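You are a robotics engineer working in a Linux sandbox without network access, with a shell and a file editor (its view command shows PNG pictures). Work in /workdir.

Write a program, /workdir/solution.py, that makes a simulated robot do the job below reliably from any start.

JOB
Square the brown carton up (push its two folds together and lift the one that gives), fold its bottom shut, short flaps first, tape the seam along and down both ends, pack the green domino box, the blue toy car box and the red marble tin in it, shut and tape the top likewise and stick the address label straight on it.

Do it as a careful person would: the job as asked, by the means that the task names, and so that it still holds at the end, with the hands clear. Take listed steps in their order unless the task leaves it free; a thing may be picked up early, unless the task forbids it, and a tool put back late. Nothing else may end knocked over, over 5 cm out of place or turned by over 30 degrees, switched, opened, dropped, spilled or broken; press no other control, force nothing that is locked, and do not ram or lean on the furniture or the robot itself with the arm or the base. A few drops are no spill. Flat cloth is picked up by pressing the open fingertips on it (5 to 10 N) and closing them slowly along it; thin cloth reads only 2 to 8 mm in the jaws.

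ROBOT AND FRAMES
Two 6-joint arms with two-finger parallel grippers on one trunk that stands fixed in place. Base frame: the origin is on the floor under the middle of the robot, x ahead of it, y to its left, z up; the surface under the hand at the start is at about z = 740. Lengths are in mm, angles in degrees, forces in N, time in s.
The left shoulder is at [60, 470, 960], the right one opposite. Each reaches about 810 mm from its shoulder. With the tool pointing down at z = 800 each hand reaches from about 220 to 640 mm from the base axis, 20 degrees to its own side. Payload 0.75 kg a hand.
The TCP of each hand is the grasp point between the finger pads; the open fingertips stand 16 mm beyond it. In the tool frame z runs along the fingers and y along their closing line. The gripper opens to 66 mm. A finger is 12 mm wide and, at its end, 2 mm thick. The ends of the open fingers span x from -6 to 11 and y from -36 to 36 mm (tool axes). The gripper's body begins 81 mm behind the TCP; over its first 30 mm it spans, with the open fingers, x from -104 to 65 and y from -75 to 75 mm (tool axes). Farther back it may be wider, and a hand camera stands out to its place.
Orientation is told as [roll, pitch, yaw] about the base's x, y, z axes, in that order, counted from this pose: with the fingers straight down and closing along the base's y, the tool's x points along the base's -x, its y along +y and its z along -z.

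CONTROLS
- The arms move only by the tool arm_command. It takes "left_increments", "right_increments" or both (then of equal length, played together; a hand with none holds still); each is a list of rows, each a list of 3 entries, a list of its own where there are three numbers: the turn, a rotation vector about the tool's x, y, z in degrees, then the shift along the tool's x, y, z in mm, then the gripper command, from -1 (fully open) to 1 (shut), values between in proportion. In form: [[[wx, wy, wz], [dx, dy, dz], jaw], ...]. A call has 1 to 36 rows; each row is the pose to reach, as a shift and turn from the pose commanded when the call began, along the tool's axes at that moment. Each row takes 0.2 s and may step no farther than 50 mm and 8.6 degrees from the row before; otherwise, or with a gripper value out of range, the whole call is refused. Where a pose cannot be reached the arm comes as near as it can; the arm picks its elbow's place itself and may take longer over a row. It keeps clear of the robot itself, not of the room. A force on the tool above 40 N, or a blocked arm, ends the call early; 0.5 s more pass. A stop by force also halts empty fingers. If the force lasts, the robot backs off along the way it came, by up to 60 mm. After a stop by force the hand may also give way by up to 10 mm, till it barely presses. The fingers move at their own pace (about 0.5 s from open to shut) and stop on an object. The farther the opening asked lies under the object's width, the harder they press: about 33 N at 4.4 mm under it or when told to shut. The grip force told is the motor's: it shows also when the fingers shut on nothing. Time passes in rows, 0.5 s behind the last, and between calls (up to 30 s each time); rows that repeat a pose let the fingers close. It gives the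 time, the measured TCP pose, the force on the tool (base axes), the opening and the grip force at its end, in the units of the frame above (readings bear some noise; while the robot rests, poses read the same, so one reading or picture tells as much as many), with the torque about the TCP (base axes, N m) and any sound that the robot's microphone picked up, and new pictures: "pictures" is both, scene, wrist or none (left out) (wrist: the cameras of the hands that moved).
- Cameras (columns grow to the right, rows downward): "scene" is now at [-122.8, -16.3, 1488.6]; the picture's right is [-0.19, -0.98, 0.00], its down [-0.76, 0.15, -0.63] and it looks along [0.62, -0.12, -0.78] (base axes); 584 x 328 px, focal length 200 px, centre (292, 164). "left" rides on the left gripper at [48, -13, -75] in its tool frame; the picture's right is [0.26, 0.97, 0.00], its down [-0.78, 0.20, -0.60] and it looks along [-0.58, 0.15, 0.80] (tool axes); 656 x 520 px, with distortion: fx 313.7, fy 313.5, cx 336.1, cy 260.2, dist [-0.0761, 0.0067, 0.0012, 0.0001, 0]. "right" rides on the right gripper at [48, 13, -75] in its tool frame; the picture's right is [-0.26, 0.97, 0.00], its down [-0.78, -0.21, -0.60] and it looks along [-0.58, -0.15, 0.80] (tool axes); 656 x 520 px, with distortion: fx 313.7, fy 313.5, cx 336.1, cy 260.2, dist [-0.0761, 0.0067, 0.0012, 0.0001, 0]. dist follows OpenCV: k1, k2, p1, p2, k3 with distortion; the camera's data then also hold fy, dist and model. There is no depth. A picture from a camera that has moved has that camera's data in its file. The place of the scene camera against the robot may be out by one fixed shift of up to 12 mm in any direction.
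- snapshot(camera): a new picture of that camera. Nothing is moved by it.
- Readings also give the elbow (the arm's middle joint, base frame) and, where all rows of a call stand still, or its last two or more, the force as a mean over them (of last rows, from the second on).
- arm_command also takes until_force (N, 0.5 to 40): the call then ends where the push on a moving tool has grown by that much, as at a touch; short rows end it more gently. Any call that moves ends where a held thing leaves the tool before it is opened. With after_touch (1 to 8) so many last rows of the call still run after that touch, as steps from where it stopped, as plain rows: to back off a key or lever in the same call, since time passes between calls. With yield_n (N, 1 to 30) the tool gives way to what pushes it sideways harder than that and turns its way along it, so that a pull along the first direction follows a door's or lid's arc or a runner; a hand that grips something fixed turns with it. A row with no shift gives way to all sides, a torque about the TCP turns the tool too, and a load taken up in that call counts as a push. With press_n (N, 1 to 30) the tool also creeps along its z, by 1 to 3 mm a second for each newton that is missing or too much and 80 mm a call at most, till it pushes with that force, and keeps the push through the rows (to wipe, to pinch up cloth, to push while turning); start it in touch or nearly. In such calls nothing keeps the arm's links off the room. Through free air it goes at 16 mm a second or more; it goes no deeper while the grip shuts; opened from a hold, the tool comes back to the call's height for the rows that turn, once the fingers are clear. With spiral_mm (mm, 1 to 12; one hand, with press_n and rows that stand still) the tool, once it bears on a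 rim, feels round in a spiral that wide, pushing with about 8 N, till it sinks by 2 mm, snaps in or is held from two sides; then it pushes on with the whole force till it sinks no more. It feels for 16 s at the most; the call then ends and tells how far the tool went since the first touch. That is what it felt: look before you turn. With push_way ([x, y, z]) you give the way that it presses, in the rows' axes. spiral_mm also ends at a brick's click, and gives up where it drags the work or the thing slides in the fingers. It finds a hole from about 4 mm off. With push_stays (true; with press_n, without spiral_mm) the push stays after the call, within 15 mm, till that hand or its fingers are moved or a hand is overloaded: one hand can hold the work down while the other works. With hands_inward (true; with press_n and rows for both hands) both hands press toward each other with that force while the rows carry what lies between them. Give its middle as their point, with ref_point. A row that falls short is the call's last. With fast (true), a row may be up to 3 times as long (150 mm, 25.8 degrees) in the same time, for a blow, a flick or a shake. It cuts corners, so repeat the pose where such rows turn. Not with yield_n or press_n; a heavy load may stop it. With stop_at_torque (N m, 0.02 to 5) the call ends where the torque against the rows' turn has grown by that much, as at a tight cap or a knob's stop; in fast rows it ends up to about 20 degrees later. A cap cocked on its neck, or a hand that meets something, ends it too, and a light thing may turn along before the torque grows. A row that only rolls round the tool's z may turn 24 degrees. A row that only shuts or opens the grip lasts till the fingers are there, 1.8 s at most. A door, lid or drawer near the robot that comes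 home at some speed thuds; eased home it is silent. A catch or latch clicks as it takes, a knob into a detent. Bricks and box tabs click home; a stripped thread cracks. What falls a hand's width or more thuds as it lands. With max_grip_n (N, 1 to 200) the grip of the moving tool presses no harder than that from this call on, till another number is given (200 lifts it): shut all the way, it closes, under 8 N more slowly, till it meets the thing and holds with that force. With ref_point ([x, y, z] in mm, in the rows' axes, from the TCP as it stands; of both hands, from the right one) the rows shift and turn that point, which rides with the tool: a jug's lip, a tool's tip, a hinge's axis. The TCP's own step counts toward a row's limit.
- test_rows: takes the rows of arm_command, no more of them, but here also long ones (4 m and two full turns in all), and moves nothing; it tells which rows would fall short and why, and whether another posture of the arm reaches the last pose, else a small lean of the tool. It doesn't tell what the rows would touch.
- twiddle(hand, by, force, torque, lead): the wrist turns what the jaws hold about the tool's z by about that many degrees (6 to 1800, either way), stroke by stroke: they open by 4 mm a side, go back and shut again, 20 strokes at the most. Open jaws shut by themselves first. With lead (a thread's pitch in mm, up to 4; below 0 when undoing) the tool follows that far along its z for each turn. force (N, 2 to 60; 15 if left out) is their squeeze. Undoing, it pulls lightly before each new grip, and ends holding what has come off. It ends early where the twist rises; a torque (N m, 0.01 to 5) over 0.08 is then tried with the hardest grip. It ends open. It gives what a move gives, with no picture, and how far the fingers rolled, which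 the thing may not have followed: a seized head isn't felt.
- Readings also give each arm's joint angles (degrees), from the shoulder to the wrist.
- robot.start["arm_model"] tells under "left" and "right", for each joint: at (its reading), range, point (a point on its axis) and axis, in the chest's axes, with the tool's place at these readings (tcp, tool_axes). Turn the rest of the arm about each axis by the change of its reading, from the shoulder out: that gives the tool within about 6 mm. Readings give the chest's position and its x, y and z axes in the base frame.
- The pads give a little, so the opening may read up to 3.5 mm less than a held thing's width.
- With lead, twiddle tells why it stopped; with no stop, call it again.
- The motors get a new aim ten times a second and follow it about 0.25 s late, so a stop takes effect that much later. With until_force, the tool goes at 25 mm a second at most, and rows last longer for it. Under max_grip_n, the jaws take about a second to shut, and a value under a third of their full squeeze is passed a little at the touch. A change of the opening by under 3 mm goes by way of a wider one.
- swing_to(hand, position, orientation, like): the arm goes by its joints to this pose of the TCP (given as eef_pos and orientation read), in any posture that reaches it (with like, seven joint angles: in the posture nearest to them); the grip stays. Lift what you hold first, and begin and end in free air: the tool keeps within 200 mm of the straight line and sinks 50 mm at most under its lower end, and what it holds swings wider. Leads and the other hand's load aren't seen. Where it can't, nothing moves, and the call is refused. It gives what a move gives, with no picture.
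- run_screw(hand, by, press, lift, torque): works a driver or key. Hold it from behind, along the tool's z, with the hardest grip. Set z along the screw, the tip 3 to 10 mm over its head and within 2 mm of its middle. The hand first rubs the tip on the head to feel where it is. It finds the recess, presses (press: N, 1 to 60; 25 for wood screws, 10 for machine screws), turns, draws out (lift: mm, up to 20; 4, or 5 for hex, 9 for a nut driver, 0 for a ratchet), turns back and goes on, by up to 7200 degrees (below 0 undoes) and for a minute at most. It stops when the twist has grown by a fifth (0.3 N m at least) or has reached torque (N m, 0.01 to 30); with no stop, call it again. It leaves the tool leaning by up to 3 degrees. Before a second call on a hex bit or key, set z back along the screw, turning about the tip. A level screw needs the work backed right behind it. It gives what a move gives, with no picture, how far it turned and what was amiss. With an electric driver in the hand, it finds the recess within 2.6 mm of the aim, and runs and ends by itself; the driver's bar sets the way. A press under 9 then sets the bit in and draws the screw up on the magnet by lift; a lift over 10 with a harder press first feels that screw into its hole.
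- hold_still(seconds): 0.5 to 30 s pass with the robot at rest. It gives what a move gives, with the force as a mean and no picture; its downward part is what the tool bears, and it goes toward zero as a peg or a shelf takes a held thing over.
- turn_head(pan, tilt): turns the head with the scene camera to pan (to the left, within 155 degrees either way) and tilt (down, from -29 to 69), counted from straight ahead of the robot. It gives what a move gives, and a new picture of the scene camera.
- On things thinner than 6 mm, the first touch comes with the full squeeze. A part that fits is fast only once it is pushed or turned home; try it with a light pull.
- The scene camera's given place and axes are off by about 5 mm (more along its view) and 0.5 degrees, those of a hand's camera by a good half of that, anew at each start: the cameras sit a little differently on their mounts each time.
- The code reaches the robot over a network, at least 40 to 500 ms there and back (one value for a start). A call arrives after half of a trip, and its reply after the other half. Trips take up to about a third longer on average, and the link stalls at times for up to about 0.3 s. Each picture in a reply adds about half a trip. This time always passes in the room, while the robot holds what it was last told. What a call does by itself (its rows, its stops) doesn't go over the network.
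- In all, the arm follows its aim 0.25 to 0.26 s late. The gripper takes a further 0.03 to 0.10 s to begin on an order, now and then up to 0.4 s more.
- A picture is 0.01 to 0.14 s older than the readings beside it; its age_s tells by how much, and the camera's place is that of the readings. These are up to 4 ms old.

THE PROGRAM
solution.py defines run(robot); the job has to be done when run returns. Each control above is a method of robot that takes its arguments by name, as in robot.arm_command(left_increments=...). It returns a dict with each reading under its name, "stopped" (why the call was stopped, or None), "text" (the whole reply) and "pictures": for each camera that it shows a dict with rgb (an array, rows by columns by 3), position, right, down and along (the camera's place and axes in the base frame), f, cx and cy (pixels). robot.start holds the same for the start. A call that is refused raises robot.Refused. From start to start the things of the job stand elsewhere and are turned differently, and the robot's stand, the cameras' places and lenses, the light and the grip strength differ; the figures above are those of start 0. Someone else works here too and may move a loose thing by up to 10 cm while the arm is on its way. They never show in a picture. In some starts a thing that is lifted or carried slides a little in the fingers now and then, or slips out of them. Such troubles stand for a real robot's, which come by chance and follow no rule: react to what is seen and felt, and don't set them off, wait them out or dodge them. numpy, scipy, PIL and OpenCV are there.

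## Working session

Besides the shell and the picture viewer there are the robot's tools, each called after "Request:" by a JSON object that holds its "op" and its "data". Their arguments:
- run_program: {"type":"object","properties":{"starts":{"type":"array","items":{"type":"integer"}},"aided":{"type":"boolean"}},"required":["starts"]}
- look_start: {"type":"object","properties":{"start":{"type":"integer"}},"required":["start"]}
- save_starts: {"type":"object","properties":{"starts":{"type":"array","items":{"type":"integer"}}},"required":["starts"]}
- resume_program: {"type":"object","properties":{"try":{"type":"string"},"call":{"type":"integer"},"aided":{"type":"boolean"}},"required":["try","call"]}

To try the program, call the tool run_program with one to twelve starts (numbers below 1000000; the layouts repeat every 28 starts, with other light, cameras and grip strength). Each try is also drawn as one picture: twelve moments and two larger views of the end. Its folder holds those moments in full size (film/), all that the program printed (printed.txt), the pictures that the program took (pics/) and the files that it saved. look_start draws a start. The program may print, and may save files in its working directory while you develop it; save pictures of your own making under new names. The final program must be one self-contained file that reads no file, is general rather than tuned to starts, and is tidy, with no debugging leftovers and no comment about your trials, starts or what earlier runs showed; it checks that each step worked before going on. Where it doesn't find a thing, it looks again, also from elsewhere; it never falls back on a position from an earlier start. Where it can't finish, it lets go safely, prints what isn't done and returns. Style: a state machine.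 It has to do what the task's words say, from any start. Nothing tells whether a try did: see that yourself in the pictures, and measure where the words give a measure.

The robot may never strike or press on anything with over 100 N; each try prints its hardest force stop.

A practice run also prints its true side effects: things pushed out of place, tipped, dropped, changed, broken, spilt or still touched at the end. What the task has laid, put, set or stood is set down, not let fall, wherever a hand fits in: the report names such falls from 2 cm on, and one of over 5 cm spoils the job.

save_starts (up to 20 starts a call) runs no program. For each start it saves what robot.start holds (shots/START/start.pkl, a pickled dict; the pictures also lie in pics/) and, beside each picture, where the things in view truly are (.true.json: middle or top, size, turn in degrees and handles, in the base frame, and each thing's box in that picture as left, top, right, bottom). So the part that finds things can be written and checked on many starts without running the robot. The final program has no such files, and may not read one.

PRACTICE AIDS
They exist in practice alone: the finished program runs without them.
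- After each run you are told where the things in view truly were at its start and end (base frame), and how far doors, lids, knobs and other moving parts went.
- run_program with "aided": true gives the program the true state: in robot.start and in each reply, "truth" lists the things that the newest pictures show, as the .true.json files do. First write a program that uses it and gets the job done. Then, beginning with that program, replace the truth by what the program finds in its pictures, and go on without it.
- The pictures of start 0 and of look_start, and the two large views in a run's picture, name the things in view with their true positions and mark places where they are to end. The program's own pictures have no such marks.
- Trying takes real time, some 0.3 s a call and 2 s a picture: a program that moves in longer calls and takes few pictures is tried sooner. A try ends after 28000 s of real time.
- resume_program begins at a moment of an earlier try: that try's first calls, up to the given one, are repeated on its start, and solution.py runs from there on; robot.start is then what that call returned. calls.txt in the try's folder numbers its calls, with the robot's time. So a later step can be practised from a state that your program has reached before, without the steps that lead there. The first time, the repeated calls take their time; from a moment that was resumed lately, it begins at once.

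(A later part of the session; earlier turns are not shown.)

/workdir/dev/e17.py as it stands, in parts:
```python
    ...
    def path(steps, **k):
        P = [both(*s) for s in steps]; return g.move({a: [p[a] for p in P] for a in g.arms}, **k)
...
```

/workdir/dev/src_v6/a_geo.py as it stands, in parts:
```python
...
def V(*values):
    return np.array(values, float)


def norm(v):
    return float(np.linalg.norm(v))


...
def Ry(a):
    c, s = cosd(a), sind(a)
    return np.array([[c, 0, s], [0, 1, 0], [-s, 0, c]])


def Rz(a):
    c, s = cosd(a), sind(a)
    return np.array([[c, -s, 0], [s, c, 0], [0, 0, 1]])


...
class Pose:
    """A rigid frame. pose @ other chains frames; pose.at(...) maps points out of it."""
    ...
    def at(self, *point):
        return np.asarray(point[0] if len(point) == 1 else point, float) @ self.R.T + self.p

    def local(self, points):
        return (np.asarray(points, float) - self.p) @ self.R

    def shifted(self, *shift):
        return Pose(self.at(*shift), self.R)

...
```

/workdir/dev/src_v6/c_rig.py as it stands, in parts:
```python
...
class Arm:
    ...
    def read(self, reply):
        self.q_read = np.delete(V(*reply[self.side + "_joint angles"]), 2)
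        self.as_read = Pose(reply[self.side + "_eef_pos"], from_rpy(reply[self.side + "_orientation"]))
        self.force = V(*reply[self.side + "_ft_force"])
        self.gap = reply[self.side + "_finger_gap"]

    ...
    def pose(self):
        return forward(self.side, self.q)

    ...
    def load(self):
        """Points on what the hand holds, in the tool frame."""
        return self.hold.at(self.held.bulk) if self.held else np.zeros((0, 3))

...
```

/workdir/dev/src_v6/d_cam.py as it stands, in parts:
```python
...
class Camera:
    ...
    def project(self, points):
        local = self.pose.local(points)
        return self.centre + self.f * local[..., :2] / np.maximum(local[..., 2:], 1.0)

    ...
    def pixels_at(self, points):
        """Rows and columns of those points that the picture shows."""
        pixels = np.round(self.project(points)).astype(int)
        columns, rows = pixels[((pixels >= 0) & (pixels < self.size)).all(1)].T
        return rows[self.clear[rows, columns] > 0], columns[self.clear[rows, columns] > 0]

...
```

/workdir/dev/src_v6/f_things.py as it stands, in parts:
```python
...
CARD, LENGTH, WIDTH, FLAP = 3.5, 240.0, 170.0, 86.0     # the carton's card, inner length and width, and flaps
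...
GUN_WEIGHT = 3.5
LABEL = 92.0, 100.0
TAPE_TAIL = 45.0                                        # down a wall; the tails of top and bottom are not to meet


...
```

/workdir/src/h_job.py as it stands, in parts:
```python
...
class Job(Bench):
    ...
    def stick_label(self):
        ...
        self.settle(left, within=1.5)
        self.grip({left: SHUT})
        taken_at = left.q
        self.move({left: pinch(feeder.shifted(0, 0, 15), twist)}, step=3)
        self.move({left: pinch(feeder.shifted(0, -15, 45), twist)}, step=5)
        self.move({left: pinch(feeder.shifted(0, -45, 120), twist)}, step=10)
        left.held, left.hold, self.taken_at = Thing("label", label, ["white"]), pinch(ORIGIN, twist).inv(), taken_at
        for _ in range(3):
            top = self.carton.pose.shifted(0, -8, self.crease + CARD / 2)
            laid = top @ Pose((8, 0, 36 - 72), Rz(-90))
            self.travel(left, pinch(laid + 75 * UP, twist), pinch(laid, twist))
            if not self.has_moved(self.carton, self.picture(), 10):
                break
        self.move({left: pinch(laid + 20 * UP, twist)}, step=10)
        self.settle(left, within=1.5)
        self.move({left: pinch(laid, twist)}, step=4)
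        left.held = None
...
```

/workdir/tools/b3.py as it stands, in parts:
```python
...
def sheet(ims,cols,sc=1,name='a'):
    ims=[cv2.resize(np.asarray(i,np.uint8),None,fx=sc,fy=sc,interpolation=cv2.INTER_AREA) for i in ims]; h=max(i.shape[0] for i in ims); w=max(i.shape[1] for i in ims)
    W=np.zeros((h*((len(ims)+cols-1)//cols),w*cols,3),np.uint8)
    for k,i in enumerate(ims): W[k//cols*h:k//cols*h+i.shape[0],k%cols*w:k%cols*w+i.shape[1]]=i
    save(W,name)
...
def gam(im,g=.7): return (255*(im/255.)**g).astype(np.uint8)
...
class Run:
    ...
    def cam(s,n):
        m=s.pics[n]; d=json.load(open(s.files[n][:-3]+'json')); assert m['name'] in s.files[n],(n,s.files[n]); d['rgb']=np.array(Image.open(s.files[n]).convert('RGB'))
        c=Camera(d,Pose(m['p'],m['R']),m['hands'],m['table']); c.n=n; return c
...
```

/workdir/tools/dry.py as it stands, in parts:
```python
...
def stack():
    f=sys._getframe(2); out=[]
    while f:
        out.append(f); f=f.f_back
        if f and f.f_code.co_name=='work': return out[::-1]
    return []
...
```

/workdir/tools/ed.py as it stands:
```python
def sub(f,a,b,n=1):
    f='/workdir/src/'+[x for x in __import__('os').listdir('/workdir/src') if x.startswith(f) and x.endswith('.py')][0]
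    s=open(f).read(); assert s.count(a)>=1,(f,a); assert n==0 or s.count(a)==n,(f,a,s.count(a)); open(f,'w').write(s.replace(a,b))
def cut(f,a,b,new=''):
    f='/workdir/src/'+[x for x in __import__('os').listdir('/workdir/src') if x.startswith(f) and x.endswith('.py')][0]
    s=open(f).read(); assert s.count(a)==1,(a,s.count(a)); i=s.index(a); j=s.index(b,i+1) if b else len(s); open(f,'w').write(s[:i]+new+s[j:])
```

View /workdir/view/a.png

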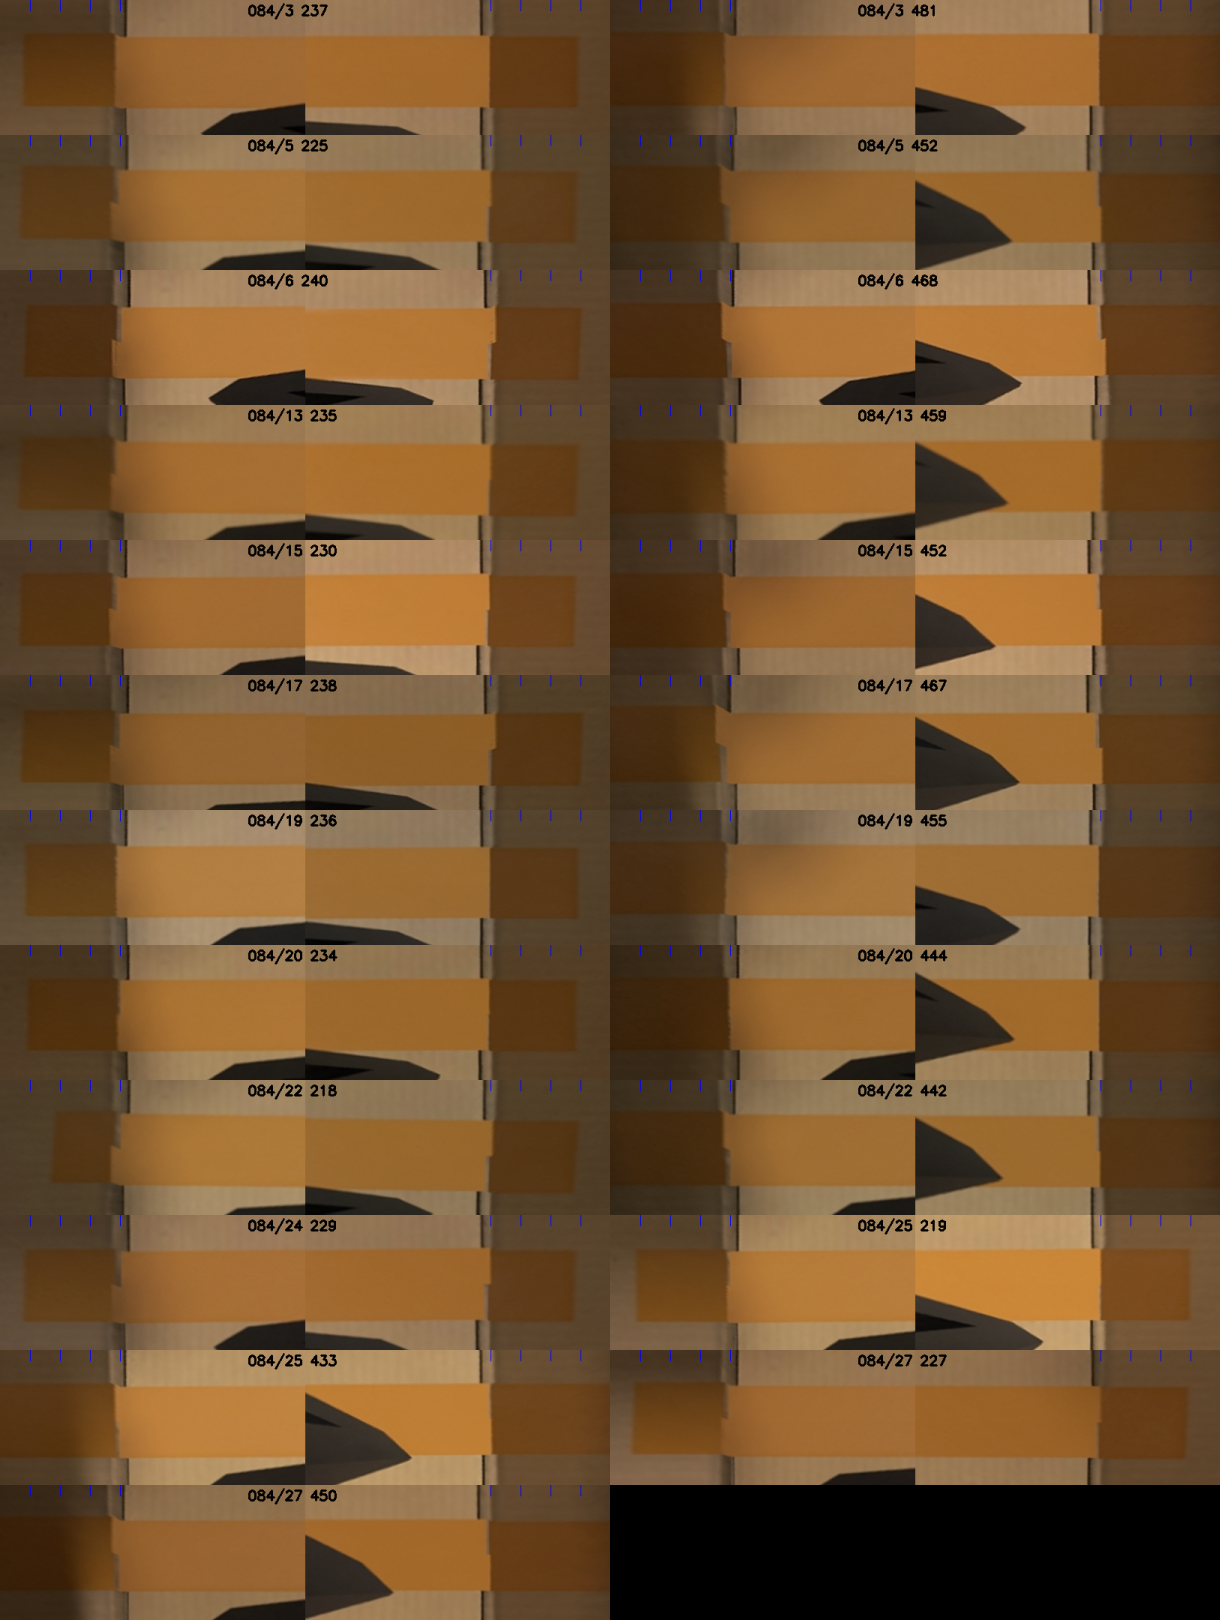

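```bash
cd /workdir && ls view dev | head -80; cat > tools/card.py <<'EOF'
exec(open('/workdir/tools/b3.py').read())
R=Run('084/13'); F=Pose((735,-102,873),Rz(3)@Ry(22)); best=[]
u,v=np.meshgrid(np.arange(215,-215,-.35),np.arange(160,-160,-.35)); P=F.at(np.stack([0*u,u,v],-1).reshape(-1,3))
for n in R.pics:
    c=R.cam(n); S=P[::997]
    if c.pose.local(S)[:,2].min()<50: continue
    share=len(c.pixels_at(S)[0])/len(S); best.append((share**2*c.f/norm(c.pose.p-F.p),n))
ims=[]
for _,n in sorted(best)[::-1][:2]:
    c=R.cam(n); uv=c.project(P).reshape(*u.shape,2).astype(np.float32); ims.append(cv2.remap(gam(c.rgb),uv[...,0],uv[...,1],cv2.INTER_CUBIC))
sheet(ims,2,.7)
EOF
python3 tools/card.py
```

```text
dev:
devlib.py
e1.py
e10.py
e11.py
e12.py
e13.py
e14.py
e15.py
e16.py
e17.py
e18.py
e19.py
e2.py
e20.py
e21.py
e22.py
e23.py
e24.py
e25.py
e26.py
e27.py
e28.py
e29.py
e3.py
e30.py
e31.py
e32.py
e33.py
e34.py
e35.py
e36.py
e37.py
e38.py
e39.py
e4.py
e40.py
e5.py
e6.py
e7.py
e8.py
e9.py
hx.py
kin.py
lib0.py
old_cam.py
src_v1
src_v2
src_v3
src_v4
src_v5
src_v6
x1.py
x41.py
x42.py
x43.py
x44.py
x45.py
x_drag.py
xp.py

view:
a.png
b.png
c.png
m.png
```

View /workdir/view/a.png

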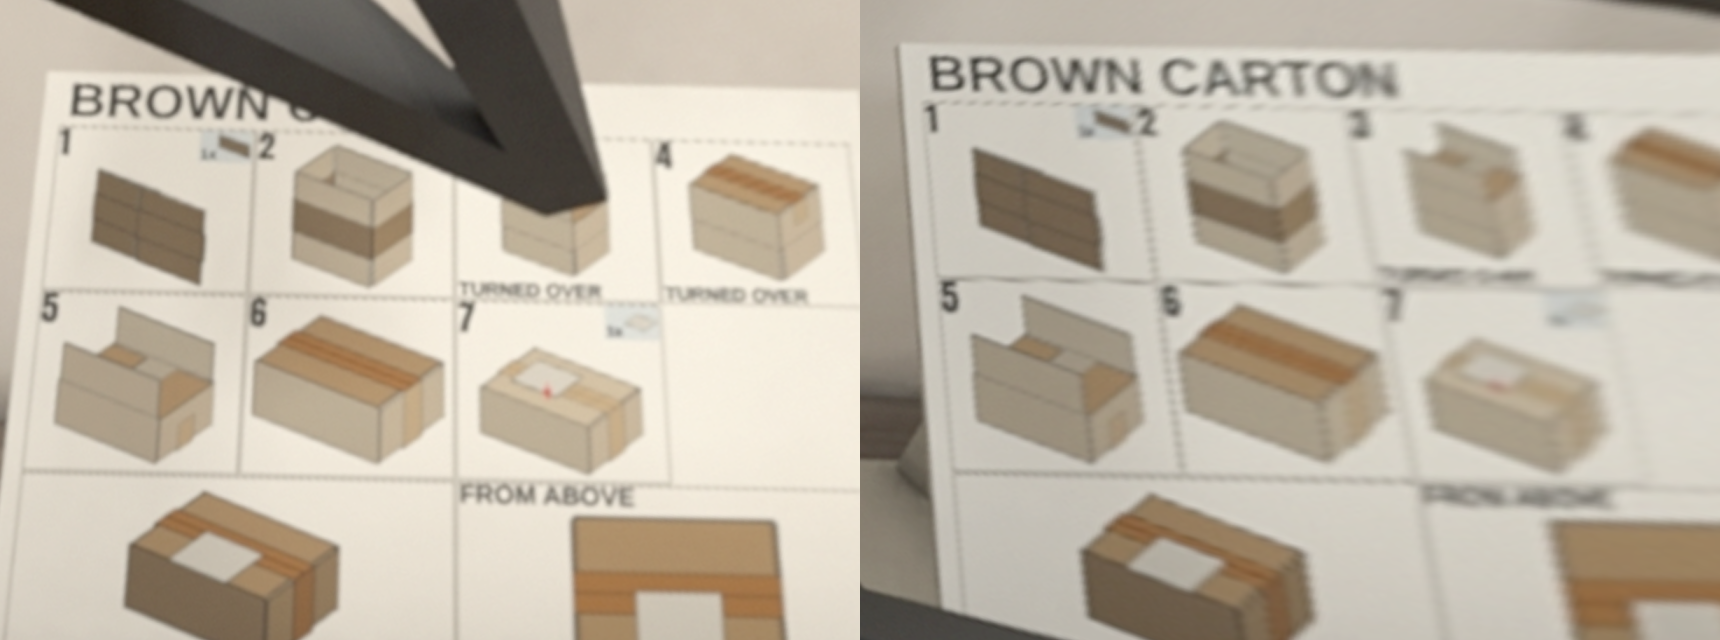

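```bash
cd /workdir && cat > tools/card.py <<'EOF'
exec(open('/workdir/tools/b3.py').read())
out=[]
for run,p,yaw in (('084/13',(735,-102,873),3),('084/5',(714,-150,873),-7),('084/22',(761,23,873),2)):
  R=Run(run); F=Pose(p,Rz(yaw)@Ry(22)); best=[]
  u,v=np.meshgrid(np.arange(200,-200,-.35),np.arange(0,-160,-.35)); P=F.at(np.stack([0*u,u,v],-1).reshape(-1,3))
  for n in R.pics:
    if n>120: break
    c=R.cam(n); S=P[::997]
    if c.pose.local(S)[:,2].min()<50: continue
    share=len(c.pixels_at(S)[0])/len(S); best.append((share**3*c.f/norm(c.pose.p-F.p),n))
  for _,n in sorted(best)[::-1][:1]:
    c=R.cam(n); uv=c.project(P).reshape(*u.shape,2).astype(np.float32); out.append(cv2.remap(gam(c.rgb),uv[...,0],uv[...,1],cv2.INTER_CUBIC))
sheet(out,1,.9)
EOF
python3 tools/card.py; python3 - <<'EOF'
import json,glob
d=json.load(open('/workdir/shots/13/pics/000_scene.true.json')); print(d.keys()); 
for t in d['things']:
    if 'label' in t['name'] or 'leaf' in t['name']: print(t)
EOF
```

```text
dict_keys(['time_s', 'things'])
{'name': 'address label', 'centre': [534.0, 209.0, 815.0], 'size': [92.0, 100.0, 0.0], 'yaw': -61.0, 'tilt': 0, 'foot_top_z': [814.0, 816.0], 'box': [261, 161, 286, 181]}
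{'name': 'label feeder', 'centre': [562.0, 225.0, 777.0], 'size': [120.0, 118.0, 75.0], 'yaw': -61.0, 'tilt': 0, 'foot_top_z': [740.0, 815.0], 'box': [256, 156, 287, 187]}
{'name': 'leaflet', 'centre': [735.0, -102.0, 873.0], 'size': [420.0, 193.0, 265.0], 'yaw': -87.0, 'tilt': 0, 'foot_top_z': [740.0, 1005.0], 'box': [299, 108, 393, 174]}
```

View /workdir/view/a.png

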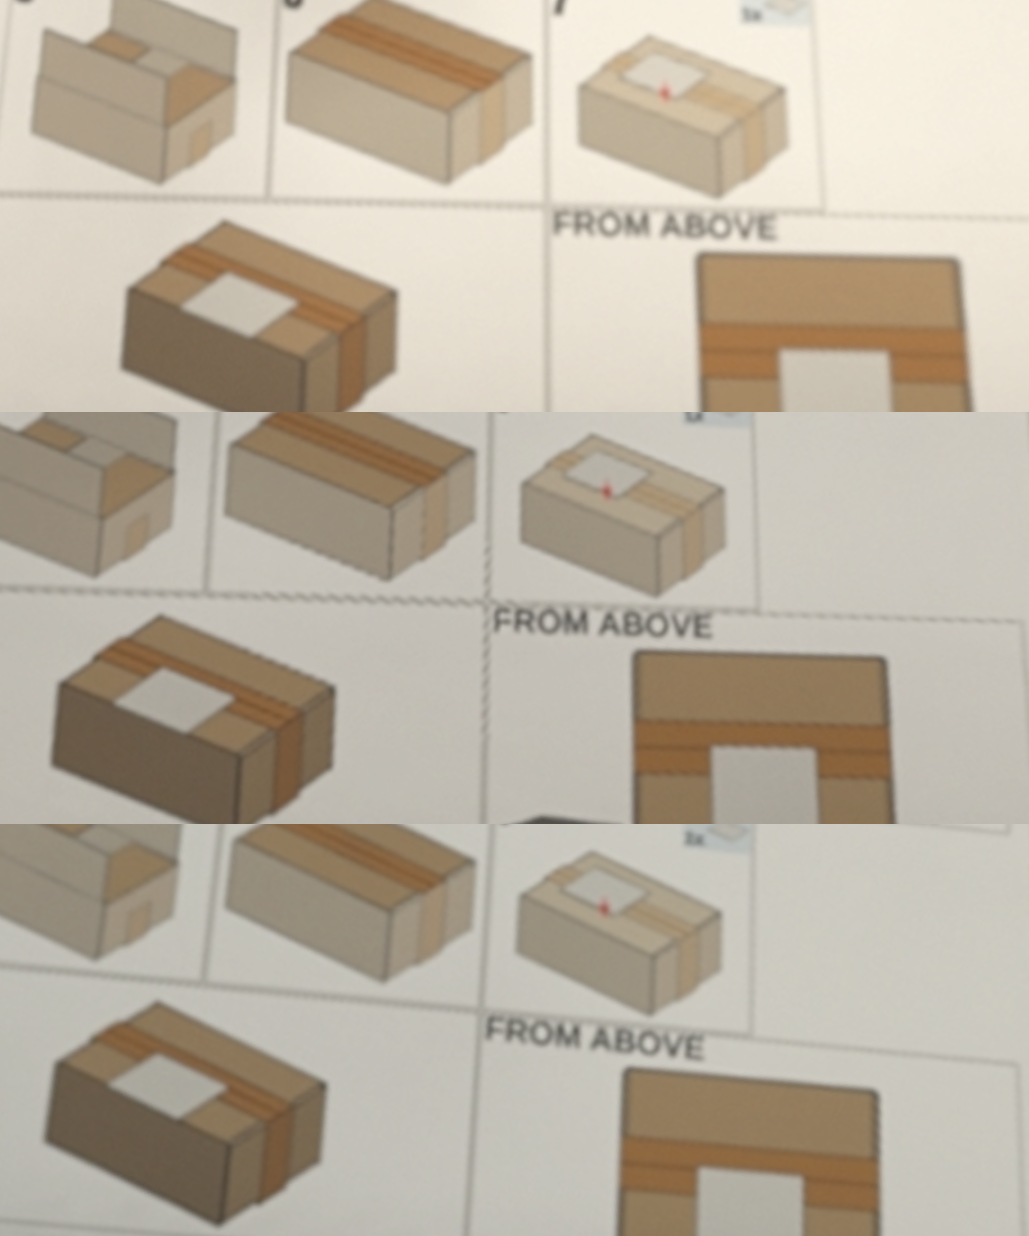

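```bash
cd /workdir && ls runs/084_start20/ && cat > tools/gunmv.py <<'EOF'
exec(open('/workdir/tools/b3.py').read())
for d in sorted(glob.glob('/workdir/runs/0[6-8]*')):
    if not os.path.exists(d+'/dev.pk'): continue
    try: T=pickle.load(open(d+'/dev.pk','rb'))['trace']
    except Exception as e: continue
    seq=[]
    for t in T:
        for x in t['truth'] or []:
            if x['name']=='red tape gun' and x['centre'][2]<775 and not t['arms']['right'].get('held'):
                v=(*x['centre'][:2],x['yaw'],x['tilt'])
                if not seq or norm(V(*v[:3])-seq[-1][1][:3])>12: seq.append((t['n'],v))
    if len(seq)>1: print(d.split('/')[-1],*['%d:%d,%d,%d/%d'%(n,*v) for n,v in seq])
EOF
python3 tools/gunmv.py
```

```text
calls.txt
dev.pk
film
film.png
pics
printed.txt
solution.py
067_start7 1:521,-446,-10/0 444:548,-441,-7/0
070_start25 3:569,-466,10/0 305:584,-463,9/0
070_start7 1:521,-446,-10/0 156:533,-446,-11/0 157:534,-457,-21/0
076_start25 161:575,-463,10/0 191:587,-462,9/0 225:605,-461,8/0 240:621,-461,6/0 268:649,-462,7/0 276:661,-479,10/0 277:647,-484,10/0 280:663,-484,9/0 371:686,-491,9/0 384:700,-490,9/0 527:705,-501,5/0 543:724,-502,5/0 700:726,-513,0/0 703:742,-514,0/0
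078_start25 161:575,-466,10/0 228:591,-462,10/0
079_start25 161:575,-464,10/0 337:603,-457,10/0
081_start3 3:625,-416,17/0 451:588,-520,-20/0
082_start25 3:569,-466,10/0 296:568,-578,-8/0 446:582,-582,-7/0 480:561,-608,-12/0
082_start7 1:521,-446,-10/0 175:527,-460,-26/0
083_start0 1:549,-453,-7/0 432:550,-445,5/0
083_start10 3:634,-414,16/0 488:649,-412,15/0
083_start25 3:569,-466,10/0 517:587,-462,11/0 730:600,-462,10/0
083_start5 3:508,-461,-4/0 182:504,-454,7/0
083_start6 3:569,-466,10/0 238:583,-462,10/0
084_start20 3:519,-466,10/0 434:534,-512,13/0
084_start25 3:569,-466,10/0 425:582,-466,10/0
084_start5 3:508,-461,-4/0 174:505,-454,7/0
```

```bash
cd /workdir && python3 - <<'EOF'
exec(open('tools/ed.py').read())
sub('h_job','top = self.carton.pose.shifted(0, -8, self.crease + CARD / 2)','top = self.carton.pose.shifted(0, -LABEL_ASIDE, self.crease + CARD / 2)')
sub('f_things','''LABEL = 92.0, 100.0
TAPE_TAIL = 45.0                                        # down a wall; the tails of top and bottom are not to meet
''','''LABEL, LABEL_ASIDE = (92.0, 100.0), 33.0                # it goes beside the seam, as the instruction card shows
TAPE_TAIL = 45.0                                        # how far the roller goes down a wall
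''')
EOF
time python3 tools/dry.py 0 1 2 3 8 13 22 24 27 12 7 5
```

```text
0 calls 317 rows 3316 pics 87 time 1122 cpu 34
3 calls 324 rows 3347 pics 91 time 1143 cpu 29
8 calls 317 rows 3264 pics 87 time 1112 cpu 34
22 calls 318 rows 3338 pics 87 time 1128 cpu 34
27 calls 318 rows 3316 pics 87 time 1123 cpu 30
7 calls 315 rows 3246 pics 87 time 1107 cpu 33
1 calls 325 rows 3359 pics 91 time 1146 cpu 32
2 calls 318 rows 3354 pics 87 time 1131 cpu 32
13 calls 325 rows 3377 pics 91 time 1150 cpu 33
draw 24 toy car box [30.  0.] 0 23
24 calls 337 rows 3504 pics 92 time 1188 cpu 39
12 calls 321 rows 3348 pics 91 time 1140 cpu 31
draw 5 domino box [-45.   0.] 0 24
5 calls 332 rows 3459 pics 92 time 1175 cpu 34
turn_over l label 6@8 (1) | self.carry(partial(self.on_walls, FLANK, twists), way)
fetch_gun r card 5@22 (1) | self.pick_up(right, self.gun, [grasp(42), grasp(36)], 44, GU
fetch_gun^ r card 3@22 (1) | self.pick_up(right, self.gun, [grasp(42), grasp(36)], 44, GU
pack^3 l label -10@27 (1) | self.pick_up(arm, thing, grasps, 66, 1.5)
real	3m24.393s
user	6m31.033s
sys	0m5.508s
```

```bash
cd /workdir && tools/mk
```

```text
built 05:51:04
```

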